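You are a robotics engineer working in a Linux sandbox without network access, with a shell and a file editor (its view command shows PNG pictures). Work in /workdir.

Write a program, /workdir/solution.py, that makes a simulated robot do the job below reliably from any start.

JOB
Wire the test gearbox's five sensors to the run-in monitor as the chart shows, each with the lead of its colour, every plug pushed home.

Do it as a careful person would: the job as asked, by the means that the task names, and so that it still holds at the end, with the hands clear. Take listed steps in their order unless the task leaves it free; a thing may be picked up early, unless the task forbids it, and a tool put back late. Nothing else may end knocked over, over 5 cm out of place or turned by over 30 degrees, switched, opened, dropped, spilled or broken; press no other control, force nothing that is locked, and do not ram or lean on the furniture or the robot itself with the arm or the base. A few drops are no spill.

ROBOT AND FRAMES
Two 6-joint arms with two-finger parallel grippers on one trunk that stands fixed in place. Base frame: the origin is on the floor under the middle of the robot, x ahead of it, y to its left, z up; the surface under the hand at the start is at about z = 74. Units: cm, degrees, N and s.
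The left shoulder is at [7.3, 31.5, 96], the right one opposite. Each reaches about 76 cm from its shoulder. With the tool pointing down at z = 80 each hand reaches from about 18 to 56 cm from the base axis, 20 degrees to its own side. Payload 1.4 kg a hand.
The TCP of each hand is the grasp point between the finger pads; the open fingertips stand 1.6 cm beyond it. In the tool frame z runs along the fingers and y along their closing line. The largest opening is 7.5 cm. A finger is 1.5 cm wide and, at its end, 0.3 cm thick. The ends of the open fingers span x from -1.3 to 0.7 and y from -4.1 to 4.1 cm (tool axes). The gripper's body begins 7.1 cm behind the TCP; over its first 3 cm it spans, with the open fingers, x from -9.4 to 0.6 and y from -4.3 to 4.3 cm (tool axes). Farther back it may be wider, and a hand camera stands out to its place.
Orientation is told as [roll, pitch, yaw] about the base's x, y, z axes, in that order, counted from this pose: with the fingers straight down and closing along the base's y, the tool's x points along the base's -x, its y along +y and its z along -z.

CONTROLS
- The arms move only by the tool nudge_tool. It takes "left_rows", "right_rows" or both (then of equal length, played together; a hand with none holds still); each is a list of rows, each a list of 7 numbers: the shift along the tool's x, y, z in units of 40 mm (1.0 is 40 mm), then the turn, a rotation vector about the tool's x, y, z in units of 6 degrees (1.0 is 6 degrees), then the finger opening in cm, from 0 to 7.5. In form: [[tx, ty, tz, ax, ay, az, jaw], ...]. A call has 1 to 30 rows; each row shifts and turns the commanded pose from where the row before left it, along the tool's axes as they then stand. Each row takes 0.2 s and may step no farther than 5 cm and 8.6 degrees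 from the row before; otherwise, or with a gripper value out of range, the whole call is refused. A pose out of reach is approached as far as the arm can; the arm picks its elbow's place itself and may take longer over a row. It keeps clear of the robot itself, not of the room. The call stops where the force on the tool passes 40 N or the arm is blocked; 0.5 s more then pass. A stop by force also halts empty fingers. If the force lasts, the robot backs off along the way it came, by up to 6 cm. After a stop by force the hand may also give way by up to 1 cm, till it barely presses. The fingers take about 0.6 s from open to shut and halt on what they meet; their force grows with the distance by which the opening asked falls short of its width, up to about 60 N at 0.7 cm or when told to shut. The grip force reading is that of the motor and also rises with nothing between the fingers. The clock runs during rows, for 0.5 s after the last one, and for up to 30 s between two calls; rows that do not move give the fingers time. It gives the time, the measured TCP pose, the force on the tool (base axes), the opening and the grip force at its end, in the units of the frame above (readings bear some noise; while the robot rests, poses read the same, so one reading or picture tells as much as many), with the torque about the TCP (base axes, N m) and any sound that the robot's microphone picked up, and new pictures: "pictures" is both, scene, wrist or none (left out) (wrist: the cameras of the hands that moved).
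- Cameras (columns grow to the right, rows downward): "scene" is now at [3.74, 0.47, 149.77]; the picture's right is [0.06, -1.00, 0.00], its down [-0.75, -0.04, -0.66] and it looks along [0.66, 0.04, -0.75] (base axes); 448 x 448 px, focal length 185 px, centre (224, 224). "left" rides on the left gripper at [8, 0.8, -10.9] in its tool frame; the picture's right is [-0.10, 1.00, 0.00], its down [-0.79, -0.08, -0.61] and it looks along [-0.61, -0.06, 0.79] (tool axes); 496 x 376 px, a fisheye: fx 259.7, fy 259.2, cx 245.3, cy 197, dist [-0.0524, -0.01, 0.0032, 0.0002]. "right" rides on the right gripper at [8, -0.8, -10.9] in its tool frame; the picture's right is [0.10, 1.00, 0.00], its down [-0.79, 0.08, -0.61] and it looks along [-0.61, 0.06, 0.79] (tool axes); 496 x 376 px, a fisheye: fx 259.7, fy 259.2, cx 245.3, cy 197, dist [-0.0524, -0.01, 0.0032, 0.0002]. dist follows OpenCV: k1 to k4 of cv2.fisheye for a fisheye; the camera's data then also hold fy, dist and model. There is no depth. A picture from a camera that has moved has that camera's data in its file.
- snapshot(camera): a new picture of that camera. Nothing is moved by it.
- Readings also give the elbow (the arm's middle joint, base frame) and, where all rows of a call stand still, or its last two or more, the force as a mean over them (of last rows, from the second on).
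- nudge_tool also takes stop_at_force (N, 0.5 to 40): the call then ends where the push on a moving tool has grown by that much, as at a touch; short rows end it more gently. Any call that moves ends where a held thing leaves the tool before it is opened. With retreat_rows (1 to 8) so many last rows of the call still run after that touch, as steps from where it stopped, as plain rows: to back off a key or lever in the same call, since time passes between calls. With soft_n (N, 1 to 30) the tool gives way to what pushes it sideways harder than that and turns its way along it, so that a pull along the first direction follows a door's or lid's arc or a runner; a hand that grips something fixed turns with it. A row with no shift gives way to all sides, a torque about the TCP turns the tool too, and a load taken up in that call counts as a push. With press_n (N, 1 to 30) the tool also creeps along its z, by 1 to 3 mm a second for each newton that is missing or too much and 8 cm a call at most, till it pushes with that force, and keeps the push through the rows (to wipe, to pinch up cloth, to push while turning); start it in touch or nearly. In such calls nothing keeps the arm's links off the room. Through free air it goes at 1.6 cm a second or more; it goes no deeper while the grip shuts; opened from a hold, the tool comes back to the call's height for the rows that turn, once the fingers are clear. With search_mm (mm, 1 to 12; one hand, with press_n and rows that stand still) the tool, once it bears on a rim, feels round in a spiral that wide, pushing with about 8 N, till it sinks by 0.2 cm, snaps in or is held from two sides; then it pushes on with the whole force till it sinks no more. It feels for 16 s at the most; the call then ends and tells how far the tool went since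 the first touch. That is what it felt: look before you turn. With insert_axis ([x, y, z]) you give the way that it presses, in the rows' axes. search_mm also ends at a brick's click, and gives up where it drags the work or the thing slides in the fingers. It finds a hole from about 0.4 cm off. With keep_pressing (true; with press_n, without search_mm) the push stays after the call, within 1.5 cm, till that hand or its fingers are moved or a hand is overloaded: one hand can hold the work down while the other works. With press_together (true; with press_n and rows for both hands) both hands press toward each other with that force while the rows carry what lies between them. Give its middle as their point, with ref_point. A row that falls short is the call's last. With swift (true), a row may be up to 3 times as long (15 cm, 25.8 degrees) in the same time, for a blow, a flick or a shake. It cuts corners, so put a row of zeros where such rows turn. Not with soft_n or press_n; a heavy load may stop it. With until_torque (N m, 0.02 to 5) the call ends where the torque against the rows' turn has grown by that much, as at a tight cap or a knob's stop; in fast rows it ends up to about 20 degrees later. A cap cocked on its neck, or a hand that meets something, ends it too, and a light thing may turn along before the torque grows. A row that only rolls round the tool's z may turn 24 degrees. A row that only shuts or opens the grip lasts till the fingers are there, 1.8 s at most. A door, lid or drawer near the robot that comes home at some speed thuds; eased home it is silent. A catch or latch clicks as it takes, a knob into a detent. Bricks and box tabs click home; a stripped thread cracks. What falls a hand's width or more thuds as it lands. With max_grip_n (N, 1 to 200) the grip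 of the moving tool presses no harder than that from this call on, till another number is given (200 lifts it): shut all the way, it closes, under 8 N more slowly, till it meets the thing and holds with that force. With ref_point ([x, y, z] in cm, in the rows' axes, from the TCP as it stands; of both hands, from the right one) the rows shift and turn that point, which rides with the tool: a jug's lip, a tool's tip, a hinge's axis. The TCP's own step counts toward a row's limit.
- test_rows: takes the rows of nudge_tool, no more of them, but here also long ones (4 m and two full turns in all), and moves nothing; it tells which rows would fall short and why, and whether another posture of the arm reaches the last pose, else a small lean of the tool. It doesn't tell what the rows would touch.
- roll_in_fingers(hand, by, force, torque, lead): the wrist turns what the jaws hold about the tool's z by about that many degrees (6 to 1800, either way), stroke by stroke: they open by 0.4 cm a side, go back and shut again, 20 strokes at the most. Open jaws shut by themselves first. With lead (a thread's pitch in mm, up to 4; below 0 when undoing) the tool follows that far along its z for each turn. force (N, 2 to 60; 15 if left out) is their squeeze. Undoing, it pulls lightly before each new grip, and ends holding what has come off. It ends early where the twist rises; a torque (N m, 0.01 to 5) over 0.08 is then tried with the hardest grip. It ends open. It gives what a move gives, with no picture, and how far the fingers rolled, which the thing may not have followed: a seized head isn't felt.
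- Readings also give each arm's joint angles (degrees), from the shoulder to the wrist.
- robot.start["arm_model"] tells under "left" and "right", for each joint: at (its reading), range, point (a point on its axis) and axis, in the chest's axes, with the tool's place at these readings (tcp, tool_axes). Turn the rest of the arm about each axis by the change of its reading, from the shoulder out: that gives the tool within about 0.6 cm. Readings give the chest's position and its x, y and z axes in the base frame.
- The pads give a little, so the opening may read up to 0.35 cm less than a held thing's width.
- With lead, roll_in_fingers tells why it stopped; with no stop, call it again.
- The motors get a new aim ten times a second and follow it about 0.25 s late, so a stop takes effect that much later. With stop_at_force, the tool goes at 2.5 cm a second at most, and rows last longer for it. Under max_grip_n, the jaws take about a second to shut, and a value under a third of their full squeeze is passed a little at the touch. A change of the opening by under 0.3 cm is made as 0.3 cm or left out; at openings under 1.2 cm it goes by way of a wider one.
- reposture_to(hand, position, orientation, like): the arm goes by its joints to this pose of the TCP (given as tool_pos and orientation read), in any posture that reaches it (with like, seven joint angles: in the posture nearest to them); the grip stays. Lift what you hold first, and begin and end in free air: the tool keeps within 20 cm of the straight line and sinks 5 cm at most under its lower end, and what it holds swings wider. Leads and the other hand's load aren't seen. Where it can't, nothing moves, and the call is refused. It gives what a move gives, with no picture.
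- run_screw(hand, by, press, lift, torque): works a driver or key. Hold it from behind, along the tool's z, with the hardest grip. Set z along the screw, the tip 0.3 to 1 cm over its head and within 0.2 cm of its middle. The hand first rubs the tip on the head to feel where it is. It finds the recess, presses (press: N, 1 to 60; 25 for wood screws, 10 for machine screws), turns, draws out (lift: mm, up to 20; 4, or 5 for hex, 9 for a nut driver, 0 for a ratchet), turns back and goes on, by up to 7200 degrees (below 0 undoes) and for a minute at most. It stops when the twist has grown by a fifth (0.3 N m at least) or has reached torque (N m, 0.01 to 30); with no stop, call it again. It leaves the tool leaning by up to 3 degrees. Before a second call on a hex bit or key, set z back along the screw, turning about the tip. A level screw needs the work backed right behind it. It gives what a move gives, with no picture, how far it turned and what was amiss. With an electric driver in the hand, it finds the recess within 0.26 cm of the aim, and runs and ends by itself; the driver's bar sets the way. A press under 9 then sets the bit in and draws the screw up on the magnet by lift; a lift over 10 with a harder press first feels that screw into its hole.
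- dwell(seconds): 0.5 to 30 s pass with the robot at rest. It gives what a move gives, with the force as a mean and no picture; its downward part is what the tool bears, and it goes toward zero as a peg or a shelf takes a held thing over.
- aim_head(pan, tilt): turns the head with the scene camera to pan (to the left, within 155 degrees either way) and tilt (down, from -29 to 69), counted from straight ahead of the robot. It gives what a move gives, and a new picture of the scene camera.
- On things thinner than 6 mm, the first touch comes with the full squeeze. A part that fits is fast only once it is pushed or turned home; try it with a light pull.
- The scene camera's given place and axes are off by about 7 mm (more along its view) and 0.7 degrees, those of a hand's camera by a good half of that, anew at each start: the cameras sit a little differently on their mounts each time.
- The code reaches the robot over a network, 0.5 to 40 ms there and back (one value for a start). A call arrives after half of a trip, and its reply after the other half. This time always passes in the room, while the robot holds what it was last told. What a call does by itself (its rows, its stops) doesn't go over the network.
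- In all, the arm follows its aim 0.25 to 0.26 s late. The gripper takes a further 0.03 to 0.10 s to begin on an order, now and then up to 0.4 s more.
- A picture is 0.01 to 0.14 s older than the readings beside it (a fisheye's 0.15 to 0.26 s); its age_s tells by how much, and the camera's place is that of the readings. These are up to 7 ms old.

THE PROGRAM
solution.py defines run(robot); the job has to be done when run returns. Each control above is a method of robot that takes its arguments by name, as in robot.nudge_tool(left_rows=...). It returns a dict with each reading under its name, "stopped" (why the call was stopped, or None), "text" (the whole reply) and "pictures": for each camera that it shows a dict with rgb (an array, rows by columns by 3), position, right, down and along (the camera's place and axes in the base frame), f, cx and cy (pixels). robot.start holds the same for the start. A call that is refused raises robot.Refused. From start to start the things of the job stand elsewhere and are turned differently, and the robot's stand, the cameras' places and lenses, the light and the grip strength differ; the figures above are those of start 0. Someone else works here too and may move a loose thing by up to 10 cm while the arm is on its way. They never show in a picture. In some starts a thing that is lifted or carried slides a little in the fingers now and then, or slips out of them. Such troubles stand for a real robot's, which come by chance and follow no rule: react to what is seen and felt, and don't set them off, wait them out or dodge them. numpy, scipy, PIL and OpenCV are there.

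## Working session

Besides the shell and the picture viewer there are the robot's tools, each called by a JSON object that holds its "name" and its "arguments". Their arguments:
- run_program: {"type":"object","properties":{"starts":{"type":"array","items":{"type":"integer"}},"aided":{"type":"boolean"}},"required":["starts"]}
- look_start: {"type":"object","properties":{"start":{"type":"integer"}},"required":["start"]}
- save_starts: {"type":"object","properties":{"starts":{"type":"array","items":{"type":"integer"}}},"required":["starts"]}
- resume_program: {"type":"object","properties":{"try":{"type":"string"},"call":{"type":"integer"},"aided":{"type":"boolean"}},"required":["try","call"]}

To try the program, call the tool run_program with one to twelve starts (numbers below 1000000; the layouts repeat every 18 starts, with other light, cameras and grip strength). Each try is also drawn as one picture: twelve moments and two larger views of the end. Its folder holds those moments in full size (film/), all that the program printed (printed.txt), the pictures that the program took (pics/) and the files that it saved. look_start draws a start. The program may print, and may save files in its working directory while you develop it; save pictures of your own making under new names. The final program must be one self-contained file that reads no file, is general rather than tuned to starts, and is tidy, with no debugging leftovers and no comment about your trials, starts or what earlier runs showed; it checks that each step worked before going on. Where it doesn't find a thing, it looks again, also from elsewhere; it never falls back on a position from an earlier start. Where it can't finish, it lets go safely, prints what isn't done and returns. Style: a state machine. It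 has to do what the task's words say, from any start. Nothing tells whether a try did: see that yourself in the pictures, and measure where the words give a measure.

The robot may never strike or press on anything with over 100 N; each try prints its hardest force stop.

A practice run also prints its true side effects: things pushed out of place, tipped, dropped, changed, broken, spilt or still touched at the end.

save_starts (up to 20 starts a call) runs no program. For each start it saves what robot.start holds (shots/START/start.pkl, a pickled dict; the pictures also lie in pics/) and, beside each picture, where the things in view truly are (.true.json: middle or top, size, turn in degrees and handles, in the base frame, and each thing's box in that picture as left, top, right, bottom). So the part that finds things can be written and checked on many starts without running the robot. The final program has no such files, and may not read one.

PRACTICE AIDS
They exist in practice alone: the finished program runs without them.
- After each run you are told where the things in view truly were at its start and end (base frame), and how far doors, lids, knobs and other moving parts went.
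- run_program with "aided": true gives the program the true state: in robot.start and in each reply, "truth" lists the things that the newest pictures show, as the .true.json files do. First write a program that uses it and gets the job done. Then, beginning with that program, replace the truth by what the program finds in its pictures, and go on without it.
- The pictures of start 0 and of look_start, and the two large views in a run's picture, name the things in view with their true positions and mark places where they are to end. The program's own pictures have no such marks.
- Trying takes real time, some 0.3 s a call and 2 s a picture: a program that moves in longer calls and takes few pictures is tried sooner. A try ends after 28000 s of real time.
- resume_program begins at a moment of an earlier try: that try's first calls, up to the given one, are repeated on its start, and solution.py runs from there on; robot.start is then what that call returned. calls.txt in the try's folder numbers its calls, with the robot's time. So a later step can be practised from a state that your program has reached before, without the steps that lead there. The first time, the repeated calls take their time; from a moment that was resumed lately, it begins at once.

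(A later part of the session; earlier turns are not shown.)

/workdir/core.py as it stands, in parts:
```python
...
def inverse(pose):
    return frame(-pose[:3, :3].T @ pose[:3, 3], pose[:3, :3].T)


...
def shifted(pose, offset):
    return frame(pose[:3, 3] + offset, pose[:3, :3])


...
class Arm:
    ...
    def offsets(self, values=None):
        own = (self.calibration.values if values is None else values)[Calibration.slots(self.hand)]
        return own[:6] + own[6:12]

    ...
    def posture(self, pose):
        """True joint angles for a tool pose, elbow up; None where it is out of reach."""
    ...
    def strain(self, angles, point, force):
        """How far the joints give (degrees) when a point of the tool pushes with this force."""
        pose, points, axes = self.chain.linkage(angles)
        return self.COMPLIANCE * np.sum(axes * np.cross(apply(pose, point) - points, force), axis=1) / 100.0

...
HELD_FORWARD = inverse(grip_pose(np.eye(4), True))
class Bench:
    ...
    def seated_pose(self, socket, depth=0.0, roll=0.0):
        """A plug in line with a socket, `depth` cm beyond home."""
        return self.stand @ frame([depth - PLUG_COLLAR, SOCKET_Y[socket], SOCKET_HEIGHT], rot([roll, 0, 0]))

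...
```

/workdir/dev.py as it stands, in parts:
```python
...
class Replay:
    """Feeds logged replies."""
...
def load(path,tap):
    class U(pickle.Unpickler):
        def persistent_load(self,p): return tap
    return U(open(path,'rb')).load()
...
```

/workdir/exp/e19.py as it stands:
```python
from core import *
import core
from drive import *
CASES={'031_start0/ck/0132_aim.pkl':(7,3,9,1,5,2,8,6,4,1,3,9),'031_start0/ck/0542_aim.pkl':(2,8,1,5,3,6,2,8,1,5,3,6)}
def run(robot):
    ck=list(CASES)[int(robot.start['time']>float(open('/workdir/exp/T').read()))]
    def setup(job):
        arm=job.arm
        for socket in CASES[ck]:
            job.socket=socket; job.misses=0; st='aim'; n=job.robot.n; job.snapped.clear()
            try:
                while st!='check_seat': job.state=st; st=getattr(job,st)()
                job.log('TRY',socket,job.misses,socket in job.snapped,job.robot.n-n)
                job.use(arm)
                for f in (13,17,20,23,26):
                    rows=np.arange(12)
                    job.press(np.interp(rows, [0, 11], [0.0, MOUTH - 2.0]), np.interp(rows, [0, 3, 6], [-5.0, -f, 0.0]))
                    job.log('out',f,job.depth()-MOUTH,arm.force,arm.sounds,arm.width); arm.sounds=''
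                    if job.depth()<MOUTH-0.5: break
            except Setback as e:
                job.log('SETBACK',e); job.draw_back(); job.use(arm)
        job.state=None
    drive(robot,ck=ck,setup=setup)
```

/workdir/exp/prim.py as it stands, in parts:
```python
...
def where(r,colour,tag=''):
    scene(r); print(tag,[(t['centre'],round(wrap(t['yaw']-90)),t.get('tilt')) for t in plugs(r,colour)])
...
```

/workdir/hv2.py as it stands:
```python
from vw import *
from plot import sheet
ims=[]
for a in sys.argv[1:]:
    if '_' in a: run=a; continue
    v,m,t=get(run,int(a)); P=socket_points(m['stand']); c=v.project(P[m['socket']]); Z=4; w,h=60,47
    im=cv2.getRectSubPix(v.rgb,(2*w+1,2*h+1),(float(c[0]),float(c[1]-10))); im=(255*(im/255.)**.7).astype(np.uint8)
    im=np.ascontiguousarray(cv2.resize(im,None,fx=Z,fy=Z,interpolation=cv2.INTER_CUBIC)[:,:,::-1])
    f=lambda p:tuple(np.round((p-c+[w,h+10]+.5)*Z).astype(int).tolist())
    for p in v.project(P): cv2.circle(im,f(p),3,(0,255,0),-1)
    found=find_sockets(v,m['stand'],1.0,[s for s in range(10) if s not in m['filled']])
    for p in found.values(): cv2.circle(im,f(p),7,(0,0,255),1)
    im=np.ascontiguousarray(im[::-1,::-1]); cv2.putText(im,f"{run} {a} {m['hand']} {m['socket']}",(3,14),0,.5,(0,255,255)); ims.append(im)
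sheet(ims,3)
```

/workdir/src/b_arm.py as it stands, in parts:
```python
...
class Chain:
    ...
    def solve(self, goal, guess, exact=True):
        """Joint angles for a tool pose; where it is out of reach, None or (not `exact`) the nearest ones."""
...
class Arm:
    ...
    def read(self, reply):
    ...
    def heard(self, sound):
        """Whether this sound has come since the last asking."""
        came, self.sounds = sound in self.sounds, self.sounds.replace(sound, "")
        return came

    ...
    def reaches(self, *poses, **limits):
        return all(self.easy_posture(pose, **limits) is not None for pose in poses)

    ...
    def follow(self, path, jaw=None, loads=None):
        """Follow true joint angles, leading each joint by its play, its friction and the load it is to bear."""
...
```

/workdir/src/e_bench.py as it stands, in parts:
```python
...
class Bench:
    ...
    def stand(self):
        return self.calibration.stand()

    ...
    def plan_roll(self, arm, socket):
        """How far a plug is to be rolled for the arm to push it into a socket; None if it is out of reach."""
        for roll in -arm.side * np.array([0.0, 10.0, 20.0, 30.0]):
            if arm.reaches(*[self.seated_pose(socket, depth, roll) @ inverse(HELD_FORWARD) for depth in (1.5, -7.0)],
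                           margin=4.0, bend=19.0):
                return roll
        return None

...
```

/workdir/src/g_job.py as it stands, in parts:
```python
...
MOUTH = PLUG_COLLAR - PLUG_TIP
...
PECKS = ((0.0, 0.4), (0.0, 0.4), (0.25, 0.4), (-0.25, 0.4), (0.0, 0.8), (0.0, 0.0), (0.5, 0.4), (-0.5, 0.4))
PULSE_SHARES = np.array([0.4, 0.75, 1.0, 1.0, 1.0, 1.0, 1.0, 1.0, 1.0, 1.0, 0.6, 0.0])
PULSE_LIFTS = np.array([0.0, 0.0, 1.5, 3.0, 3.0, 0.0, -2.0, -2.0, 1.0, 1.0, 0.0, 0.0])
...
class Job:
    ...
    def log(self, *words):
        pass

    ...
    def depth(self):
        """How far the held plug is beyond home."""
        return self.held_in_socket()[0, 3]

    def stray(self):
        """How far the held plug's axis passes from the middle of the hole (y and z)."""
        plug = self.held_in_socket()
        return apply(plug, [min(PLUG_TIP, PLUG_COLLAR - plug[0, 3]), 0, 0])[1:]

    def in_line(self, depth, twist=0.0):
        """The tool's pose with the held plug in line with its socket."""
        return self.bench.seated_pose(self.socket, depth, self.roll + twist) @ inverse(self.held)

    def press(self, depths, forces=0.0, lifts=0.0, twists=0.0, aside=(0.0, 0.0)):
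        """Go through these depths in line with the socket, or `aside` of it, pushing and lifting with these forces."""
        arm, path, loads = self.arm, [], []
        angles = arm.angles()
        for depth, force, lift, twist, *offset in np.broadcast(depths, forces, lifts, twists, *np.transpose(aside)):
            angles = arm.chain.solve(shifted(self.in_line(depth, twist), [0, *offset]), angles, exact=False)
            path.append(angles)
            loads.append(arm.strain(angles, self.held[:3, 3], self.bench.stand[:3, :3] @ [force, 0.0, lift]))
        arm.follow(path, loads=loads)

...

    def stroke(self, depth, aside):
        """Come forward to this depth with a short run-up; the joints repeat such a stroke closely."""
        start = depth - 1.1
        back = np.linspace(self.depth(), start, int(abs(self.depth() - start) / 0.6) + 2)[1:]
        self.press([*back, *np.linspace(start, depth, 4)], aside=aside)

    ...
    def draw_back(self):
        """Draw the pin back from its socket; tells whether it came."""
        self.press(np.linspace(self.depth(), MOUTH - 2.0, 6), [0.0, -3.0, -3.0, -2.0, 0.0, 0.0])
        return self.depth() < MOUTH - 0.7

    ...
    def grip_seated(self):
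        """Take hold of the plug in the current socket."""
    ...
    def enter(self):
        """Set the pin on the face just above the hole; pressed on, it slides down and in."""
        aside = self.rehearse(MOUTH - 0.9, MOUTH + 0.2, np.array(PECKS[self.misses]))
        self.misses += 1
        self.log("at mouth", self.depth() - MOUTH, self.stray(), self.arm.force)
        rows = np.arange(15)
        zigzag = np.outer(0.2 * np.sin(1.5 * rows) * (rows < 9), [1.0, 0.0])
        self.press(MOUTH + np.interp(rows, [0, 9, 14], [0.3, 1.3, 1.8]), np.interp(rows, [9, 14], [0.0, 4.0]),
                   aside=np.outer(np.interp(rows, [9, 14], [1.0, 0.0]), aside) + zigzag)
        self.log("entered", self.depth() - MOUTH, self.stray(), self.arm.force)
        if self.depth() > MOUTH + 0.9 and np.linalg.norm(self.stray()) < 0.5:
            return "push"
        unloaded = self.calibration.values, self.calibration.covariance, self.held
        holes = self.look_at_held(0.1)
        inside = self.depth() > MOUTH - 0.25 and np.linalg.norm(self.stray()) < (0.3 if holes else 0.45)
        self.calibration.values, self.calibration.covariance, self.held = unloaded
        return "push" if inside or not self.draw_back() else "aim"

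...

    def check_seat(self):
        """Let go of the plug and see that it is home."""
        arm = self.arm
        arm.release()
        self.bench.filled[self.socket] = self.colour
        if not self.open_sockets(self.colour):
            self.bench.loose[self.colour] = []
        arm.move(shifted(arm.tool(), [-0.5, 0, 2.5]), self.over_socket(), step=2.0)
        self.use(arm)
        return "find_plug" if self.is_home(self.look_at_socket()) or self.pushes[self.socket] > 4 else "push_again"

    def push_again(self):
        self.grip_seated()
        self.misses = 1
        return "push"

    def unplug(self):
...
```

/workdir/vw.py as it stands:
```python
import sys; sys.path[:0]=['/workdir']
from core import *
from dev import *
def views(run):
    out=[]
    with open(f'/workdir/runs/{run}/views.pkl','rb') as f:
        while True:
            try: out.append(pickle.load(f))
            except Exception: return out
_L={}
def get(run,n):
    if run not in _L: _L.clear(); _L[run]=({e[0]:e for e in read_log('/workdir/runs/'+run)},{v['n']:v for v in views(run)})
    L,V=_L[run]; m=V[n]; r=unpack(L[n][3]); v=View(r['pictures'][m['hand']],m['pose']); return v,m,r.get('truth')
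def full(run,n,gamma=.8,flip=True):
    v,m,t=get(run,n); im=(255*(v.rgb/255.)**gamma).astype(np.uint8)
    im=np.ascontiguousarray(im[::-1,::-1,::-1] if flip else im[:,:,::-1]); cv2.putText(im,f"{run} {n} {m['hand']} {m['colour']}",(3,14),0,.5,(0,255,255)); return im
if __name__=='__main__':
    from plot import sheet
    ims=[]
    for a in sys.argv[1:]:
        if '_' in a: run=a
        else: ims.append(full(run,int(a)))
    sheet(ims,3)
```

```bash
cd /workdir && cat > st2.py <<'E'
import sys; sys.path[:0]=['/workdir','/workdir/exp']
from core import *
from dev import *
r=Replay('runs/031_start0',132); job=load('runs/031_start0/ck/0132_aim.pkl',r)
for arm in job.arms:
  print(arm.chain.low,arm.chain.high,arm.offsets())
  for s in ((0,5,6,7,8,9) if arm.side>0 else (0,1,2,3,4,9)):
   for roll in -arm.side*np.array([0,10,20,30,40]):
    q=arm.posture(job.bench.seated_pose(s,0,roll)@inverse(HELD_FORWARD))
    if q is None: continue
    L=arm.strain(q,HELD_FORWARD[:3,3],np.array([1.,0,0])); m=q-arm.offsets()
    most=np.where(L>0,(arm.chain.high-m)/L,(np.maximum(arm.chain.low,[-999,-999,3,-999,-999,-999])-m)/L)
    print(arm.hand,s,roll,m.round(0),'per 10N',(10*L).round(1),'most',most.min().round(0),most.argmin())
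E
python st2.py
```

```text
[-148.  -88.    2.  -88.    2. -118.] [173. 118. 175.  88. 178. 118.] [ 0.33 -0.36  0.21 -0.23 -0.9  -3.23]
left 0 -0.0 [  4.  21. 137. -23.  93.   6.] per 10N [ -0.2  -1.2  -3.  -12.1   0.6  -0. ] most 54.0 3
left 0 -10.0 [ -1.  22. 137. -24.  83.   9.] per 10N [ -0.2  -1.2  -3.  -11.9   1.1  -0. ] most 54.0 3
left 0 -20.0 [ -6.  24. 137. -26.  72.  13.] per 10N [ -0.2  -1.2  -2.9 -11.5   1.7  -0. ] most 54.0 3
left 0 -30.0 [-10.  27. 136. -29.  62.  17.] per 10N [ -0.2  -1.2  -2.9 -10.7   2.4  -0. ] most 56.0 3
left 0 -40.0 [-14.  31. 135. -32.  52.  22.] per 10N [-0.2 -1.2 -2.8 -9.6  3.1 -0. ] most 58.0 3
left 5 -0.0 [ 47.  44.  94.   7. 122.  40.] per 10N [-2.4 -0.8 -1.8 -8.5  5.6 -0. ] most 102.0 4
left 5 -10.0 [ 44.  40. 103.  -3. 114.  42.] per 10N [-2.4 -0.9 -1.9 -8.6  5.9 -0. ] most 98.0 3
left 5 -20.0 [ 42.  38. 110. -15. 107.  46.] per 10N [-2.4 -0.9 -2.  -8.5  6.3 -0. ] most 86.0 3
left 5 -30.0 [ 39.  38. 117. -26. 100.  50.] per 10N [-2.4 -0.9 -2.1 -8.1  6.7 -0. ] most 76.0 3
left 5 -40.0 [ 36.  40. 122. -38.  93.  55.] per 10N [-2.4 -1.  -2.1 -7.4  7.3 -0. ] most 67.0 3
left 6 -0.0 [ 51.  52.  79.  17. 124.  44.] per 10N [-2.8 -0.8 -1.5 -7.9  6.1 -0. ] most 89.0 4
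left 6 -10.0 [ 49.  47.  90.   5. 117.  46.] per 10N [-2.8 -0.8 -1.6 -8.   6.3 -0. ] most 96.0 4
left 6 -20.0 [ 47.  44.  99.  -8. 111.  49.] per 10N [-2.8 -0.8 -1.8 -7.8  6.7 -0. ] most 100.0 4
left 6 -30.0 [ 44.  43. 107. -20. 104.  53.] per 10N [-2.8 -0.9 -1.9 -7.5  7.1 -0. ] most 91.0 3
left 6 -40.0 [ 42.  44. 112. -33.  98.  58.] per 10N [-2.8 -0.9 -1.9 -6.8  7.6 -0. ] most 81.0 3
left 7 -0.0 [ 55.  62.  58.  29. 126.  47.] per 10N [-3.1 -0.7 -1.2 -7.3  6.5 -0. ] most 81.0 4
left 7 -10.0 [ 53.  55.  73.  14. 120.  50.] per 10N [-3.1 -0.7 -1.4 -7.4  6.7 -0. ] most 87.0 4
left 7 -20.0 [ 51.  51.  85.   0. 114.  52.] per 10N [-3.1 -0.8 -1.5 -7.2  7.  -0. ] most 91.0 4
left 7 -30.0 [ 49.  49.  94. -13. 108.  56.] per 10N [-3.1 -0.8 -1.6 -6.9  7.4 -0. ] most 95.0 4
left 7 -40.0 [ 47.  49. 101. -26. 102.  61.] per 10N [-3.1 -0.8 -1.7 -6.3  7.8 -0. ] most 97.0 4
left 8 -10.0 [ 56.  67.  50.  28. 122.  53.] per 10N [-3.5 -0.7 -1.1 -6.8  7.  -0. ] most 80.0 4
left 8 -20.0 [ 55.  60.  67.  11. 116.  55.] per 10N [-3.5 -0.7 -1.2 -6.7  7.3 -0. ] most 84.0 4
left 8 -30.0 [ 53.  56.  79.  -4. 111.  59.] per 10N [-3.5 -0.7 -1.4 -6.4  7.6 -0. ] most 88.0 4
left 8 -40.0 [ 51.  55.  88. -19. 106.  63.] per 10N [-3.5 -0.8 -1.4 -5.8  8.  -0. ] most 90.0 4
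left 9 -20.0 [ 58.  75.  37.  27. 118.  58.] per 10N [-3.9 -0.6 -0.9 -6.2  7.6 -0. ] most 79.0 4
left 9 -30.0 [ 56.  66.  59.   7. 113.  61.] per 10N [-3.9 -0.7 -1.1 -5.9  7.8 -0. ] most 82.0 4
left 9 -40.0 [ 55.  63.  71.  -9. 109.  65.] per 10N [-3.9 -0.7 -1.2 -5.3  8.1 -0. ] most 85.0 4
[-148.  -88.    2.  -88.    2. -118.] [173. 118. 175.  88. 178. 118.] [-1.93  0.94 -0.69  3.19 -1.73  2.26]
right 0 30.0 [ 60.  80.  30.  20. 117.  58.] per 10N [-4.1 -0.6 -0.8 -5.7  7.8  0. ] most 79.0 4
right 0 40.0 [ 59.  71.  54.  -2. 113.  62.] per 10N [-4.1 -0.7 -1.  -5.2  8.   0. ] most 81.0 4
right 1 20.0 [ 58.  69.  47.  19. 120.  53.] per 10N [-3.7 -0.7 -1.  -6.5  7.3  0. ] most 80.0 4
right 1 30.0 [ 57.  62.  65.   1. 115.  56.] per 10N [-3.7 -0.7 -1.2 -6.1  7.6  0. ] most 83.0 4
right 1 40.0 [ 56.  60.  76. -15. 110.  60.] per 10N [-3.7 -0.7 -1.3 -5.6  7.9  0. ] most 86.0 4
right 2 0.0 [ 58.  75.  31.  43. 128.  46.] per 10N [-3.3 -0.7 -0.9 -7.1  6.6  0.1] most 75.0 4
right 2 10.0 [ 57.  62.  58.  21. 123.  48.] per 10N [-3.3 -0.7 -1.2 -7.1  6.8  0.1] most 81.0 4
right 2 20.0 [ 55.  56.  73.   5. 117.  50.] per 10N [-3.3 -0.7 -1.3 -7.   7.1  0. ] most 86.0 4
right 2 30.0 [ 54.  53.  85. -10. 112.  54.] per 10N [-3.3 -0.8 -1.5 -6.6  7.4  0. ] most 89.0 4
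right 2 40.0 [ 52.  52.  93. -24. 107.  58.] per 10N [-3.3 -0.8 -1.5 -6.   7.7  0. ] most 92.0 4
right 3 0.0 [ 55.  57.  67.  22. 127.  42.] per 10N [-2.9 -0.7 -1.3 -7.6  6.2  0.1] most 82.0 4
right 3 10.0 [ 53.  51.  81.   8. 121.  44.] per 10N [-2.9 -0.8 -1.5 -7.7  6.5  0.1] most 89.0 4
right 3 20.0 [ 51.  47.  92.  -6. 115.  47.] per 10N [-2.9 -0.8 -1.6 -7.6  6.8  0. ] most 94.0 4
right 3 30.0 [ 49.  45. 100. -19. 109.  51.] per 10N [-2.9 -0.8 -1.7 -7.2  7.1  0. ] most 96.0 3
right 3 40.0 [ 47.  45. 107. -32. 103.  55.] per 10N [-2.9 -0.9 -1.8 -6.5  7.5  0. ] most 85.0 3
right 4 0.0 [ 51.  47.  87.  10. 125.  38.] per 10N [-2.5 -0.8 -1.6 -8.3  5.7  0.1] most 93.0 4
right 4 10.0 [ 49.  42.  97.  -2. 118.  41.] per 10N [-2.5 -0.8 -1.8 -8.4  6.   0.1] most 100.0 4
right 4 20.0 [ 47.  40. 106. -14. 111.  44.] per 10N [-2.5 -0.9 -1.9 -8.2  6.4  0. ] most 90.0 3
right 4 30.0 [ 44.  39. 113. -26. 105.  47.] per 10N [-2.5 -0.9 -2.  -7.8  6.8  0. ] most 79.0 3
right 4 40.0 [ 42.  40. 119. -39.  99.  52.] per 10N [-2.5 -0.9 -2.  -7.1  7.2  0. ] most 69.0 3
right 9 0.0 [ 13.  19. 139. -26. 100.   7.] per 10N [ -0.4  -1.2  -2.9 -11.9   1.2   0.1] most 52.0 3
right 9 10.0 [  8.  19. 141. -29.  90.  10.] per 10N [ -0.4  -1.2  -3.  -11.8   1.7   0.1] most 50.0 3
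right 9 20.0 [  3.  21. 142. -33.  79.  14.] per 10N [ -0.4  -1.2  -3.  -11.4   2.3   0. ] most 48.0 3
right 9 30.0 [ -2.  24. 142. -38.  69.  18.] per 10N [ -0.4  -1.2  -2.9 -10.7   3.    0. ] most 47.0 3
right 9 40.0 [ -6.  28. 142. -44.  59.  23.] per 10N [-0.4 -1.2 -2.8 -9.6  3.8  0. ] most 46.0 3
```

```bash
cd /workdir && cat > ed.py <<'E'
def sub(f,a,b):
    s=open('/workdir/src/'+f).read(); assert s.count(a)==1,(f,a,s.count(a)); open('/workdir/src/'+f,'w').write(s.replace(a,b))
def cut(f,a,b,new):
    s=open('/workdir/src/'+f).read(); assert s.count(a)==1,(f,a,s.count(a)); i=s.index(a); j=s.index(b,i+1) if b else len(s)
    open('/workdir/src/'+f,'w').write(s[:i]+new+s[j:])
E
python - <<'E'
from ed import *
cut('g_job.py','    def press(self','    def stroke','''    def press(self, depths, forces=0.0, twists=0.0, aside=(0.0, 0.0), across=(0.0, 0.0)):
        """Go through these depths in line with the socket, or `aside` of it, with forces along and `across` it."""
        arm, path, loads = self.arm, [], []
        angles = arm.angles()
        for depth, twist, y, z, *force in np.broadcast(depths, twists, *np.transpose(aside), forces, *np.transpose(across)):
            angles = arm.chain.solve(shifted(self.in_line(depth, twist), [0, y, z]), angles, exact=False)
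            path.append(angles)
            loads.append(arm.strain(angles, self.held[:3, 3], self.bench.stand[:3, :3] @ force))
        arm.follow(path, loads=loads)

    def pulse(self, force):
        """Push once with this force, twisting and rocking the plug.

        The hand's aim starts behind the plug and catches up, for one that runs ahead wedges the pin.
        """
        rows = np.arange(20)
        full = np.interp(rows, [0, 3, 16, 19], [0.0, 1.0, 1.0, 0.0])
        depths = np.minimum(self.depth() + np.interp(rows, [3, 16], [-0.5, 0.8]), 0.1)
        twists = -self.arm.side * 5.0 * full * (1.0 - np.cos(1.15 * rows))
        rocking = full[:, None] * np.c_[2.5 * np.sin(0.8 * rows), 0.5 + 1.5 * np.cos(0.8 * rows)]
        self.press(depths, 3.5 + (force - 3.5) * full, twists, across=rocking)
        self.log("pushed", force, self.depth(), self.stray(), self.arm.force, self.arm.sounds)

''')
cut('g_job.py','PULSE_SHARES =','JAWS','')
cut('g_job.py','        rows = np.arange(15)','    def check_seat','''        rows = np.arange(10)
        self.press(MOUTH + np.interp(rows, [0, 9], [0.3, 1.3]), aside=aside + np.outer(0.2 * np.sin(1.4 * rows), [1.0, 0.0]))
        self.log("entered", self.depth() - MOUTH, self.stray(), self.arm.force)
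        self.arm.heard("snap")
        if np.linalg.norm(self.stray()) < 0.7:
            self.pulse(9.0)
        inside = self.depth() > MOUTH + 0.9 and np.linalg.norm(self.stray()) < 0.6
        return "push" if inside or not self.draw_back() else "aim"

    def push(self):
        """Push the plug in pulses, harder whenever it stays where it was, till it snaps home."""
        arm, socket, force = self.arm, self.socket, 12.0
        self.pushes[socket] += 1
        try:
            while force < 23.0 and "snap" not in arm.sounds:
                before = self.depth()
                self.pulse(force)
                force += 3.0 if self.depth() < before + 0.5 else 1.0
                missed = self.depth() < MOUTH + 1.2 and force > 16.0 or np.linalg.norm(self.stray()) > 1.3
                if missed and self.draw_back():
                    return "aim"
            self.press(min(self.depth(), 0.0), [1.0, 0.0])
        except Setback as trouble:
            print(f"{self.colour}, push: {trouble}")
        if arm.heard("snap"):
            self.snapped.add(socket)
        return "check_seat"

''')
sub('g_job.py','''        self.grip_seated()
        self.misses = 1
''','''        self.grip_seated()
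        self.arm.heard("snap")
        self.misses = 1
''')
sub('e_bench.py','''            if arm.reaches(*[self.seated_pose(socket, depth, roll) @ inverse(HELD_FORWARD) for depth in (1.5, -7.0)],
                           margin=4.0, bend=19.0):''','''            home, before = (self.seated_pose(socket, depth, roll) @ inverse(HELD_FORWARD) for depth in (0.0, -7.0))
            if arm.reaches(home, before, margin=4.0, bend=52.0 if abs(roll) < 30.0 else 40.0):''')
E
./build.sh; sed -i "s/(2,8,1,5,3,6,2,8,1,5,3,6)/(2,3,1,5,3,2,1,5,6,8,6,8)/; s/(7,3,9,1,5,2,8,6,4,1,3,9)/(7,3,9,1,5,2,8,6,4,1,3,9,2,1)/" exp/e19.py
```

```text
(no output)
```

{"name": "resume_program", "arguments": {"try": "031_start0", "call": 132, "aided": true}}

```text
start 0: the program ran to its end; ended at 880 s after 235 calls; force stops 0; side effects: rig yellow lead a is still touched; picture: runs/034_start0/film.png
truly, at the start (base frame, cm): yellow lead middle [55.6, -32.2, 74.3]; yellow plug middle [37.6, -28.8, 74.7], turned -81.0 degrees; yellow plug middle [38.4, -33.5, 74.7], turned -81.0 degrees; red lead middle [65.4, 47.9, 74.3]; red plug middle [47.8, 51.6, 74.7], turned -94.0 degrees; red plug middle [47.4, 46.8, 74.7], turned -94.0 degrees; blue lead middle [52.2, -49.5, 74.3]; blue plug middle [35.9, -41.8, 74.7], turned -108.0 degrees; blue plug middle [34.4, -46.4, 74.7], turned -108.0 degrees; green lead middle [52.2, 36.1, 74.3]; green plug middle [35.5, 40.1, 74.7], turned -109.0 degrees; green plug middle [33.9, 35.6, 74.7], turned -109.0 degrees; white lead middle [54.3, 56.7, 74.3]; white plug middle [36.5, 59.9, 74.7], turned -92.0 degrees; white plug middle [36.3, 55.1, 74.7], turned -92.0 degrees
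truly, at the end (base frame, cm): yellow lead middle [34.7, 20.6, 76.5]; yellow plug middle [43.6, 23.3, 78.7], turned 88.0 degrees; yellow plug middle [48.0, 27.8, 79.0], turned -90.0 degrees; red lead middle [65.4, 47.9, 74.3]; red plug middle [47.8, 51.6, 74.7], turned -94.0 degrees; red plug middle [47.4, 46.8, 74.7], turned -94.0 degrees; blue lead middle [52.2, -49.5, 74.3]; blue plug middle [35.9, -41.8, 74.7], turned -108.0 degrees; blue plug middle [34.4, -46.4, 74.7], turned -108.0 degrees; green lead middle [52.2, 36.1, 74.3]; green plug middle [35.5, 40.1, 74.7], turned -109.0 degrees; green plug middle [33.9, 35.6, 74.7], turned -109.0 degrees; white lead middle [54.3, 56.7, 74.3]
367 END None 1 {'yellow': 1, 'red': 0, 'blue': 0, 'green': 0, 'white': 0, None: 0} 367 calls 0 s 6 cpu
```

{"name": "resume_program", "arguments": {"try": "031_start0", "call": 542, "aided": true}}

```text
start 0: the program ran to its end; ended at 1941 s after 469 calls; force stops 0; side effects: rig blue lead a is still touched; picture: runs/035_start0/film.png
truly, at the start (base frame, cm): yellow lead middle [55.6, -32.2, 74.3]; yellow plug middle [37.6, -28.8, 74.7], turned -81.0 degrees; yellow plug middle [38.4, -33.5, 74.7], turned -81.0 degrees; red lead middle [65.4, 47.9, 74.3]; red plug middle [47.8, 51.6, 74.7], turned -94.0 degrees; red plug middle [47.4, 46.8, 74.7], turned -94.0 degrees; blue lead middle [52.2, -49.5, 74.3]; blue plug middle [35.9, -41.8, 74.7], turned -108.0 degrees; blue plug middle [34.4, -46.4, 74.7], turned -108.0 degrees; green lead middle [52.2, 36.1, 74.3]; green plug middle [35.5, 40.1, 74.7], turned -109.0 degrees; green plug middle [33.9, 35.6, 74.7], turned -109.0 degrees; white lead middle [54.3, 56.7, 74.3]; white plug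 middle [36.5, 59.9, 74.7], turned -92.0 degrees; white plug middle [36.3, 55.1, 74.7], turned -92.0 degrees
truly, at the end (base frame, cm): yellow lead middle [38.3, 6.6, 76.7]; yellow plug middle [48.0, -13.4, 79.0], turned 170.0 degrees; yellow plug middle [48.0, 27.8, 79.0], turned -90.0 degrees; red lead middle [65.4, 47.9, 74.3]; red plug middle [47.8, 51.6, 74.7], turned -94.0 degrees; red plug middle [47.4, 46.8, 74.7], turned -94.0 degrees; blue lead middle [27.4, -19.2, 58.2]; blue plug middle [43.4, -18.6, 78.5], turned 90.0 degrees; green lead middle [52.2, 36.1, 74.3]; green plug middle [35.5, 40.1, 74.7], turned -109.0 degrees; green plug middle [33.9, 35.6, 74.7], turned -109.0 degrees; white lead middle [41.0, 24.5, 77.1]; white plug middle [48.0, 6.0, 79.0], turned -90.0 degrees; white plug middle [33.2, 48.6, 74.7], turned 27.0 degrees
1011 END None 4 {'yellow': 1, 'red': 0, 'blue': 8, 'green': 0, 'white': 4, None: 0} 1011 calls 0 s 15 cpu
```

```bash
cd /workdir && for r in 034 035; do grep -E "pushed|TRY|SETB|!!|entered" runs/${r}_start0/dev.txt | cut -c1-110; done
```

```text
140 entered 0.75 [0.03 0.47] [ 0.4 -4.4  0.2]
141 pushed 9.00 -1.45 [-0.12  0.22] [-6.   6.9  0.7] 
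142 pushed 12.00 -0.37 [-0.15  0.26] [-5.6  4.6 -0.4] snap
143 TRY 7 1 True 11
153 entered 0.71 [0.05 0.15] [-5.6  2.   3.8]
154 pushed 9.00 -1.59 [-0.36  0.12] [-5.3  2.8  0.9] 
155 pushed 12.00 -0.80 [-0.16  0.15] [-5.1  1.9  0.4] 
156 pushed 13.00 -0.34 [-0.08  0.13] [-8.6  3.3  2.7] snap
157 TRY 3 1 True 12
170 entered 0.64 [0.03 0.45] [-1.2 -1.8 -1.9]
171 pushed 9.00 -1.76 [-0.11  0.23] [-5.8  5.   1.2] 
172 pushed 12.00 -1.34 [0.04 0.29] [-8.4  7.1  2. ] 
173 pushed 15.00 -0.71 [-0.06  0.32] [-7.9  6.9  1.9] 
174 pushed 16.00 -0.21 [0.08 0.31] [-11.8   9.8   2.4] snap
175 TRY 9 1 True 17
184 entered 0.39 [0.12 0.1 ] [-7.9 -1.   4.7]
185 pushed 9.00 -1.83 [-0.04  0.14] [-7.1  1.3  2.6] 
186 pushed 12.00 -1.61 [-0.08  0.06] [-11.8   1.9   4.7] 
187 pushed 15.00 -1.05 [-0.2   0.05] [-9.1  1.9  3.2] 
188 pushed 16.00 -0.59 [-0.14  0.06] [-8.2  1.3  2.3] snap
189 TRY 1 1 True 13
198 entered 0.68 [-0.06  0.36] [-0.9 -0.7 -0.8]
199 pushed 9.00 -1.55 [-0.28  0.17] [-4.7  3.5  0.4] 
200 pushed 12.00 -0.86 [-0.08  0.23] [-6.1  3.9  0.9] 
201 pushed 13.00 -0.24 [-0.03  0.27] [-5.8  3.9  0.8] snap
202 TRY 5 1 True 12
212 entered 0.56 [0.08 0.03] [-3.6  0.7  0.2]
213 pushed 9.00 -1.63 [-0.26  0.06] [-1.4  0.9 -2.8] 
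214 pushed 12.00 -0.99 [-0.39 -0.  ] [-6.3  2.6  1.5] 
215 pushed 13.00 -0.32 [-0.2   0.05] [-6.   1.3  1.1] snap
216 TRY 2 1 True 12
225 entered 0.77 [-0.01  0.39] [ 0.1 -2.1 -0.9]
226 pushed 9.00 -1.24 [-0.08  0.23] [-2.8  3.5 -0.1] 
227 pushed 12.00 -0.81 [0.02 0.29] [-5.7  5.5  1. ] 
228 pushed 15.00 0.06 [-0.01  0.31] [-3.7  3.4 -0.6] snap
229 TRY 8 1 True 12
238 entered 0.59 [0.02 0.58] [ 0.2 -2.7 -0.6]
239 pushed 9.00 -2.18 [-0.09  0.36] [-8.1  5.3  2.7] 
247 entered 0.57 [-0.03  0.58] [-2.2 -0.4 -0.1]
248 pushed 9.00 -2.19 [-0.08  0.38] [-7.6  4.6  0.2] 
256 entered -0.33 [ 0.28 -0.13] [-3.1 -2.3  0.2]
257 pushed 9.00 -3.18 [ 0.64 -0.16] [-8.   4.9  2.3] 
265 entered 0.49 [-0.16  0.5 ] [-1.3 -2.8  0.1]
266 pushed 9.00 -2.32 [-0.26  0.32] [-7.2  4.9  1. ] 
274 entered 0.29 [-0.12  0.53] [-0.1 -2.9 -2. ]
275 pushed 9.00 -1.83 [-0.3   0.29] [-4.   4.1  0.9] 
276 pushed 12.00 -1.63 [-0.17  0.26] [-8.5  4.9  1. ] 
277 pushed 15.00 -0.41 [-0.08  0.3 ] [-5.5  5.4  0.1] snap
278 TRY 6 5 True 48
290 entered 0.51 [-0.12  0.17] [-3.8  0.6  3.9]
291 pushed 9.00 -1.80 [-0.48  0.16] [-4.5  1.7 -0.9] 
292 pushed 12.00 -1.63 [-0.32  0.09] [-9.   2.6  2.6] 
293 pushed 15.00 -1.38 [-0.13  0.17] [-8.8  3.1  1.4] 
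294 pushed 18.00 -0.42 [-0.1   0.16] [-4.6  2.3  0.1] snap
295 TRY 4 1 True 13
304 entered 0.47 [-0.14  0.11] [-7.8 -0.4  5.1]
305 pushed 9.00 -1.70 [-0.28  0.12] [-7.7  2.   2.1] 
306 pushed 12.00 -1.42 [-0.14  0.04] [-12.1   1.2   6.1] 
307 pushed 15.00 -0.69 [-0.24  0.05] [-5.9  0.8  1.2] 
308 pushed 16.00 -0.47 [-0.15 -0.01] [-13.6   2.2   6.6] snap
309 TRY 1 1 True 13
318 entered 0.44 [-0.18  0.24] [-10.5   1.6   7.5]
319 pushed 9.00 -2.08 [-0.13  0.27] [-9.5  2.4  2.2] 
320 pushed 12.00 -1.98 [-0.17  0.17] [-12.1   4.5   5.2] 
321 pushed 15.00 -1.69 [-0.23  0.13] [-10.3   4.6   3.3] 
322 pushed 18.00 -0.61 [-0.26  0.13] [-2.7  0.7 -2.4] snap
323 TRY 3 1 True 13
336 entered 0.55 [-0.11  0.5 ] [-2.5  0.9 -0.8]
337 pushed 9.00 -1.59 [-0.01  0.35] [-4.5  4.9  0.4] 
338 pushed 12.00 -1.08 [-0.01  0.35] [-6.2  5.6  0.8] 
339 pushed 13.00 -0.42 [0.   0.37] [-6.2  6.2  1.4] snap
340 TRY 9 1 True 16
349 entered 0.54 [-0.17  0.13] [-8.9  1.1  5.7]
350 pushed 9.00 -1.75 [-0.13  0.13] [-8.3  1.7  1.9] 
351 pushed 12.00 -1.58 [-0.09  0.06] [-13.2   1.7   6.6] 
352 pushed 15.00 -0.52 [-0.19  0.05] [-5.4  0.7  0.7] snap
353 TRY 2 1 True 12
362 entered 0.61 [-0.17 -0.01] [-6.5 -0.8  4.9]
363 pushed 9.00 -1.56 [-0.28  0.06] [-6.4  1.3  1. ] 
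364 pushed 12.00 -0.73 [-0.17  0.04] [-7.4 -0.2  2.4] 
365 pushed 13.00 -0.45 [-0.06  0.03] [-11.5   1.2   6.2] snap
366 TRY 1 1 True 12
367 !! END None 1 {'yellow': 1, 'red': 0, 'blue': 0, 'green': 0, 'white': 0, None: 0} 367 calls 0 s 6 cpu
558 entered 0.63 [-0.14  0.13] [-5.2 -4.5  0.6]
559 pushed 9.00 -1.75 [-0.01  0.04] [-4.7 -6.7  0.9] 
560 pushed 12.00 -1.42 [-0.05  0.08] [-7.5 -7.   2. ] 
561 pushed 15.00 -0.47 [-0.03  0.17] [-4.3 -5.4  0.5] snap
562 TRY 2 1 True 20
567 SETBACK the hand did not get where it was sent
589 entered -0.50 [ 0.95 -0.35] [-6.9 -5.8  2.3]
609 entered 0.36 [-0.06  0.02] [-5.7 -7.1  2.7]
610 pushed 9.00 -2.28 [ 0.04 -0.03] [-6.  -6.8  2.3] 
626 entered -0.40 [-0.01  0.07] [-10.3  -9.9   5.1]
627 pushed 9.00 -2.03 [-0.07  0.15] [-1.9 -3.7 -1. ] 
628 pushed 12.00 -1.66 [-0.15  0.17] [-6.1 -6.5  1.2] 
629 pushed 15.00 -1.01 [-0.19  0.19] [-4.5 -4.8  0.3] 
630 pushed 16.00 -0.97 [-0.16  0.15] [-9.1 -8.1  3.6] 
631 pushed 19.00 -0.93 [-0.27  0.21] [-9.5 -7.9  2.3] 
632 pushed 22.00 -0.93 [-0.26  0.2 ] [-9.6 -7.8  3.8] 
633 TRY 1 3 False 64
642 entered 0.34 [-0.12 -0.08] [-6.3 -2.5  3.1]
643 pushed 9.00 -2.12 [ 0.23 -0.07] [-2.9 -2.4 -1.8] 
659 entered 0.42 [-0.12 -0.06] [-6.3 -3.9  2.9]
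660 pushed 9.00 -2.14 [ 0.24 -0.08] [-4.5 -3.3 -0.5] 
676 entered 0.47 [-0.15 -0.05] [-6.9 -3.5  3.8]
677 pushed 9.00 -2.02 [ 0.11 -0.07] [-5.1 -4.   1.3] 
678 pushed 12.00 -1.80 [ 0.01 -0.01] [-5.3 -3.1  1. ] 
679 pushed 15.00 -1.23 [0.01 0.06] [-3.8 -2.7 -0.1] 
680 pushed 16.00 -0.70 [0.01 0.02] [-6.3 -4.   0.9] snap
681 TRY 5 3 True 47
690 entered -0.44 [0.55 0.05] [-7.1 -3.   2.5]
691 pushed 9.00 -2.24 [0.28 0.04] [ 0.6 -2.3 -1.2] 
699 entered 0.29 [-0.06 -0.24] [-3.4 -5.1  1.6]
700 pushed 9.00 -2.45 [-0.15 -0.36] [-4.7 -5.8  0.9] 
702 pushed 12.00 -2.62 [ 0.05 -0.32] [-4.4 -4.7  1. ] 
703 pushed 15.00 -2.50 [-0.04 -0.21] [-5.1 -4.6  0.5] 
705 pushed 18.00 -2.00 [-0.    0.01] [-2.7 -4.  -0.7] 
707 pushed 19.00 -1.21 [0.15 0.12] [-1.6 -4.2 -0.8] 
708 pushed 20.00 -0.63 [-0.05  0.11] [-6.2 -5.8  2. ] snap
709 TRY 3 2 True 27
730 entered -0.38 [ 0.35 -0.24] [-6.3 -4.4  1. ]
731 pushed 9.00 -2.67 [ 0.18 -0.24] [-2.2 -4.6 -0.7] 
751 entered -0.33 [ 0.5  -0.21] [-5.1 -3.5  1.3]
752 pushed 9.00 -2.30 [ 0.22 -0.15] [-0.2 -3.1 -2. ] 
772 entered -0.35 [ 0.96 -0.22] [-6.6 -5.4  3.2]
785 SETBACK the plug sits askew in the fingers
806 entered -0.07 [ 0.62 -0.12] [-5.2 -4.5  2.6]
807 pushed 9.00 -1.92 [-0.06  0.12] [-3.6 -4.1  0.4] 
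808 pushed 12.00 -1.36 [-0.11  0.14] [-4.8 -6.2  0.9] 
809 pushed 13.00 -0.80 [-0.08  0.14] [-8.2 -6.8  2.2] 
810 pushed 14.00 -0.49 [-0.24  0.19] [-7.7 -5.6  1.8] 
811 pushed 17.00 -0.44 [-0.29  0.18] [-8.1 -6.4  1.8] 
812 pushed 20.00 -0.43 [-0.28  0.17] [-7.4 -5.7  3.1] 
813 TRY 1 1 False 27
826 entered 0.60 [-0.11  0.01] [-5.6 -3.   2. ]
827 pushed 9.00 -1.85 [ 0.23 -0.06] [-2.4 -3.1  0.1] thud
828 pushed 12.00 -1.53 [ 0.12 -0.04] [-5.6 -3.2  2. ] thud
829 pushed 15.00 -0.79 [0.11 0.08] [-1.3 -1.9 -0.9] thud
830 pushed 16.00 -0.48 [ 0.05 -0.02] [-5.9 -2.4  2.3] thudsnap
831 TRY 5 1 True 17
848 entered -0.05 [ 0.3  -0.02] [-4.4 -2.8  1.4]
849 pushed 9.00 -2.25 [0.33 0.34] [-3.2 -2.4 -0.3] 
865 entered -0.10 [ 0.24 -0.33] [-4.1 -2.7  2.8]
866 pushed 9.00 -2.21 [0.3  0.23] [-4.1 -2.1 -0.2] 
882 entered -0.08 [ 0.71 -0.23] [-5.1 -3.1  1.7]
898 entered 0.60 [0.16 0.34] [-2.4 -1.8  1.1]
899 pushed 9.00 -1.98 [0.14 0.27] [-8.2 -4.5  3.8] 
900 pushed 12.00 -1.86 [0.04 0.29] [-11.   -4.6   5.5] 
901 pushed 15.00 -1.68 [-0.15  0.31] [-10.   -2.7   4.4] 
902 pushed 18.00 -1.50 [-0.15  0.25] [-10.6  -3.2   2.9] 
903 pushed 21.00 -1.25 [0.02 0.15] [-9.6 -3.2  3. ] 
904 TRY 6 4 False 72
913 entered 0.42 [0.13 0.23] [-6.1 -2.2  2.9]
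914 pushed 9.00 -1.91 [0.28 0.23] [-2.6 -1.9  0.2] 
915 pushed 12.00 -1.65 [0.2  0.16] [-9.4 -2.   3.2] 
916 pushed 15.00 -1.19 [-0.02  0.16] [-9.2 -2.8  3.8] 
917 pushed 18.00 -0.47 [0.04 0.12] [-6.7 -1.5  2.1] snap
918 TRY 8 1 True 13
927 entered 0.29 [ 0.15 -0.01] [-2.9 -2.4  0.9]
928 pushed 9.00 -2.16 [ 0.19 -0.11] [-3.9 -1.6  0.8] 
940 entered -0.18 [ 0.27 -0.23] [-4.6 -2.5  2. ]
941 pushed 9.00 -2.50 [ 0.36 -0.08] [-1.6 -1.6 -1.1] 
957 entered -0.12 [ 0.18 -0.17] [-5.9 -2.8  2.5]
958 pushed 9.00 -2.36 [ 0.34 -0.08] [-3.3 -3.2  0.3] 
974 entered 0.13 [0.02 0.04] [-1.8 -2.4  0.1]
975 pushed 9.00 -2.13 [ 0.2  -0.03] [-3.2 -2.4 -1.3] 
983 entered 0.08 [0.15 0.21] [-2.6 -3.   0.2]
984 pushed 9.00 -2.08 [0.46 0.13] [-1.3 -1.2 -0.9] 
985 pushed 12.00 -1.39 [0.28 0.13] [-3.8 -2.8 -0.7] 
986 pushed 13.00 -0.73 [0.22 0.07] [-6.9 -2.7  2.8] 
987 pushed 14.00 -0.23 [0.19 0.07] [-8.7 -3.2  3.3] snap
988 TRY 6 5 True 69
1005 entered 0.21 [ 0.01 -0.06] [-2.7 -1.9  0.8]
1006 pushed 9.00 -1.95 [ 0.28 -0.1 ] [-0.9 -1.1 -2.1] 
1007 pushed 12.00 -1.68 [ 0.16 -0.13] [-9.8 -1.9  4.7] 
1008 pushed 15.00 -1.29 [ 0.09 -0.13] [-10.8  -2.4   5.8] 
1009 pushed 18.00 -0.59 [-0.04 -0.01] [-7.6 -1.6  2.2] snap
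1010 TRY 8 1 True 21
1011 !! END None 4 {'yellow': 1, 'red': 0, 'blue': 8, 'green': 0, 'white': 4, None: 0} 1011 calls 0 s 15 cpu
```

```bash
cd /workdir && sed -n '/^563 /,/^660 /p' runs/035_start0/dev.txt | cut -c1-170; sed -n '/^231 /,/^266 /p' runs/034_start0/dev.txt | cut -c1-170
```

```text
563 out 13 2.21 [18.9 10.5 -9.5]  1.37
564 out 17 1.66 [15.4  9.  -7.6]  1.37
565 out 20 1.40 [14.2  9.  -6.3]  1.37
566 out 23 -9.98 [-2.4  1.7  1.2] pop 1.37
567 SETBACK the hand did not get where it was sent
571 rehearsed -2.14 [ 0.41 -0.83]
574 held [5,3,2] 1.37 0.78 [-0.11 -0.01  0.02] 1.57 -2.14 [ 0.38 -1.12]  T [43.3, 23.0, 77.9]/1/90 [31.3, -24.7, 74.9]/-238/92
575 rehearsed -2.05 [ 0.83 -0.98]
578 held [2,3,5] 1.37 0.80 [-0.12 -0.02  0.02] 0.39 -2.14 [ 1.09 -0.98]  T [43.3, 23.8, 78.0]/1/91 [31.3, -24.2, 74.9]/-238/92
579 rehearsed -2.24 [ 0.33 -1.31]
582 held [5,3] 1.37 0.79 [-0.02 -0.    0.01] 0.51 -2.22 [ 0.23 -1.35]  T [43.5, 22.8, 77.6]/1/92 [31.2, -24.0, 74.8]/-244/90
583 rehearsed -1.99 [ 0.76 -1.75]
586 held [3,2] 1.37 0.77 [-0.02 -0.    0.01] 0.23 -2.12 [ 1.04 -1.57]  T [43.4, 23.8, 77.4]/1/92 [31.2, -24.0, 74.8]/-239/92
587 rehearsed -0.89 [-0.17  0.34]
588 at mouth -0.65 [0.54 0.15] [-4.7 -5.1  0.6]
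589 entered -0.50 [ 0.95 -0.35] [-6.9 -5.8  2.3]
591 rehearsed -2.26 [ 0.47 -0.95]
594 held [2,3,5] 1.37 0.80 [ 0.01  0.   -0.01] -0.71 -2.18 [ 0.44 -0.78]  T [43.4, 23.1, 78.1]/1/92 [31.2, -23.9, 74.8]/-239/91
595 rehearsed -2.02 [ 0.77 -0.91]
598 held [3,2,5] 1.37 0.80 [-0.01 -0.01  0.  ] 0.48 -2.03 [ 1.12 -1.02]  T [43.4, 23.8, 77.9]/1/92 [31.2, -23.9, 74.9]/-239/92
599 rehearsed -2.35 [ 0.31 -1.31]
602 held [5,3] 1.37 0.81 [0. 0. 0.] 0.07 -2.29 [ 0.04 -1.41]  T [43.5, 22.6, 77.5]/1/92 [31.1, -23.8, 74.8]/88/90
603 rehearsed -2.04 [ 0.78 -1.8 ]
606 held [3,2] 1.37 0.77 [0.   0.   0.01] 0.24 -2.06 [ 1.05 -1.57]  T [43.5, 23.8, 77.4]/1/92 [31.2, -23.7, 74.8]/-240/92
607 rehearsed -1.04 [-0.01  0.39]
608 at mouth -0.30 [-0.05  0.04] [-3.5 -4.1  1.1]
609 entered 0.36 [-0.06  0.02] [-5.7 -7.1  2.7]
610 pushed 9.00 -2.28 [ 0.04 -0.03] [-6.  -6.8  2.3] 
612 rehearsed -2.05 [ 0.34 -0.93]
615 held [2,3,5] 1.37 0.78 [ 0.    0.   -0.03] 1.31 -2.19 [ 0.45 -0.95]  T [43.4, 23.1, 78.0]/1/91 [31.1, -23.7, 74.8]/-265/90
616 rehearsed -1.93 [ 0.77 -0.91]
619 held [5,3,2] 1.37 0.75 [-0.01 -0.01 -0.02] -0.57 -1.98 [ 1.02 -0.86]  T [43.6, 23.7, 78.0]/1/92 [31.2, -23.7, 74.8]/-239/92
620 rehearsed -2.23 [ 0.04 -1.29]
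623 held [1] 1.37 0.77 [-0.01  0.    0.  ] 0.01 -1.97 [ 0.33 -1.35]  T [43.6, 23.1, 77.5]/1/91 [31.1, -23.6, 74.8]/86/90
624 rehearsed -0.95 [0.36 0.66]
625 at mouth -0.49 [-0.01  0.11] [-5.3 -6.1  3.1]
626 entered -0.40 [-0.01  0.07] [-10.3  -9.9   5.1]
627 pushed 9.00 -2.03 [-0.07  0.15] [-1.9 -3.7 -1. ] 
628 pushed 12.00 -1.66 [-0.15  0.17] [-6.1 -6.5  1.2] 
629 pushed 15.00 -1.01 [-0.19  0.19] [-4.5 -4.8  0.3] 
630 pushed 16.00 -0.97 [-0.16  0.15] [-9.1 -8.1  3.6] 
631 pushed 19.00 -0.93 [-0.27  0.21] [-9.5 -7.9  2.3] 
632 pushed 22.00 -0.93 [-0.26  0.2 ] [-9.6 -7.8  3.8] 
633 TRY 1 3 False 64
634 out 13 -2.16 [ 2.1  4.3 -2. ]  1.37
636 rehearsed -2.32 [ 0.06 -0.89]
639 held [5,6,8,2] 1.37 0.77 [ 0.1   0.01 -0.01] 1.16 -2.14 [ 0.12 -1.01]  T [43.5, -2.9, 78.0]/1/91 [30.9, -22.2, 74.7]/-23/82
640 rehearsed -0.96 [0.26 0.63]
641 at mouth -0.18 [-0.07 -0.01] [-1.7 -1.5  1.2]
642 entered 0.34 [-0.12 -0.08] [-6.3 -2.5  3.1]
643 pushed 9.00 -2.12 [ 0.23 -0.07] [-2.9 -2.4 -1.8] 
645 rehearsed -2.53 [-0.1  -1.06]
648 held [8,6,2] 1.37 0.82 [-0.01  0.01 -0.04] 2.16 -2.26 [ 0.26 -1.11]  T [43.4, -2.7, 77.9]/1/89 [30.8, -22.2, 74.7]/-23/82
649 rehearsed -2.33 [ 0.35 -1.57]
652 held [6,8,2] 1.37 0.78 [-0.   -0.    0.01] -0.53 -2.08 [ 0.82 -0.81]  T [43.5, -2.1, 78.1]/1/91 [30.8, -22.2, 74.7]/-23/82
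653 rehearsed -2.44 [-0.54 -1.37]
656 held [6,5,8,2] 1.37 0.79 [-0.    0.   -0.01] 0.92 -2.34 [-0.35 -1.44]  T [43.4, -3.4, 77.6]/1/90 [30.8, -22.2, 74.7]/-23/82
657 rehearsed -1.04 [0.12 0.48]
658 at mouth -0.15 [-0.07  0.02] [-3.3 -1.9  1.4]
659 entered 0.42 [-0.12 -0.06] [-6.3 -3.9  2.9]
660 pushed 9.00 -2.14 [ 0.24 -0.08] [-4.5 -3.3 -0.5] 
```

```bash
cd /workdir && python hv2.py 035_start0 574 578 582 586 623 639 648 652 656; sed -n '/^23[1-9] /,/^266 /p' runs/034_start0/dev.txt | cut -c1-170
```

```text
232 rehearsed -2.51 [ 0.1  -0.98]
235 held [7,8,6,9,4,3,2] 1.40 0.72 [-0.24  0.02 -0.06] -4.31 -2.79 [ 0.22 -0.95]  T [42.6, -8.0, 77.7]/-142/90 [48.0, 27.8, 79.0]/-180/90
236 rehearsed -1.24 [0.17 0.35]
237 at mouth -0.12 [-0.03  0.39] [-2.7  4.  -0.2]
238 entered 0.59 [0.02 0.58] [ 0.2 -2.7 -0.6]
239 pushed 9.00 -2.18 [-0.09  0.36] [-8.1  5.3  2.7] 
241 rehearsed -2.26 [ 0.42 -1.15]
244 held [6,7,8,4,9,3,2] 1.40 0.74 [-0.01  0.   -0.  ] 0.14 -2.49 [-0.16 -0.98]  T [42.9, -8.4, 77.9]/-94/86 [48.0, 27.8, 79.0]/-180/90
245 rehearsed -1.22 [0.14 0.35]
246 at mouth -0.08 [-0.06  0.47] [-3.8  3.9  0.8]
247 entered 0.57 [-0.03  0.58] [-2.2 -0.4 -0.1]
248 pushed 9.00 -2.19 [-0.08  0.38] [-7.6  4.6  0.2] 
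250 rehearsed -2.18 [ 0.25 -1.02]
253 held [3,2,4,6,7,8,9] 1.40 0.71 [0.03 0.   0.09] 4.63 -2.32 [ 0.22 -1.52]  T [43.0, -8.0, 77.6]/-92/86 [48.0, 27.8, 79.0]/-180/90
254 rehearsed -1.20 [0.27 0.28]
255 at mouth -0.46 [0.43 0.18] [-4.2  3.1  0.2]
256 entered -0.33 [ 0.28 -0.13] [-3.1 -2.3  0.2]
257 pushed 9.00 -3.18 [ 0.64 -0.16] [-8.   4.9  2.3] 
259 rehearsed -2.24 [ 0.5 -1.2]
262 held [3,2,4,6,7,8,9] 1.40 0.72 [-0.01 -0.   -0.09] -4.37 -2.28 [ 0.02 -0.76]  T [43.1, -8.2, 77.9]/-224/90 [48.0, 27.8, 79.0]/-180/90
263 rehearsed -1.03 [0.11 0.24]
264 at mouth -0.10 [-0.21  0.4 ] [-2.3  3.9 -0.1]
265 entered 0.49 [-0.16  0.5 ] [-1.3 -2.8  0.1]
266 pushed 9.00 -2.32 [-0.26  0.32] [-7.2  4.9  1. ] 
```

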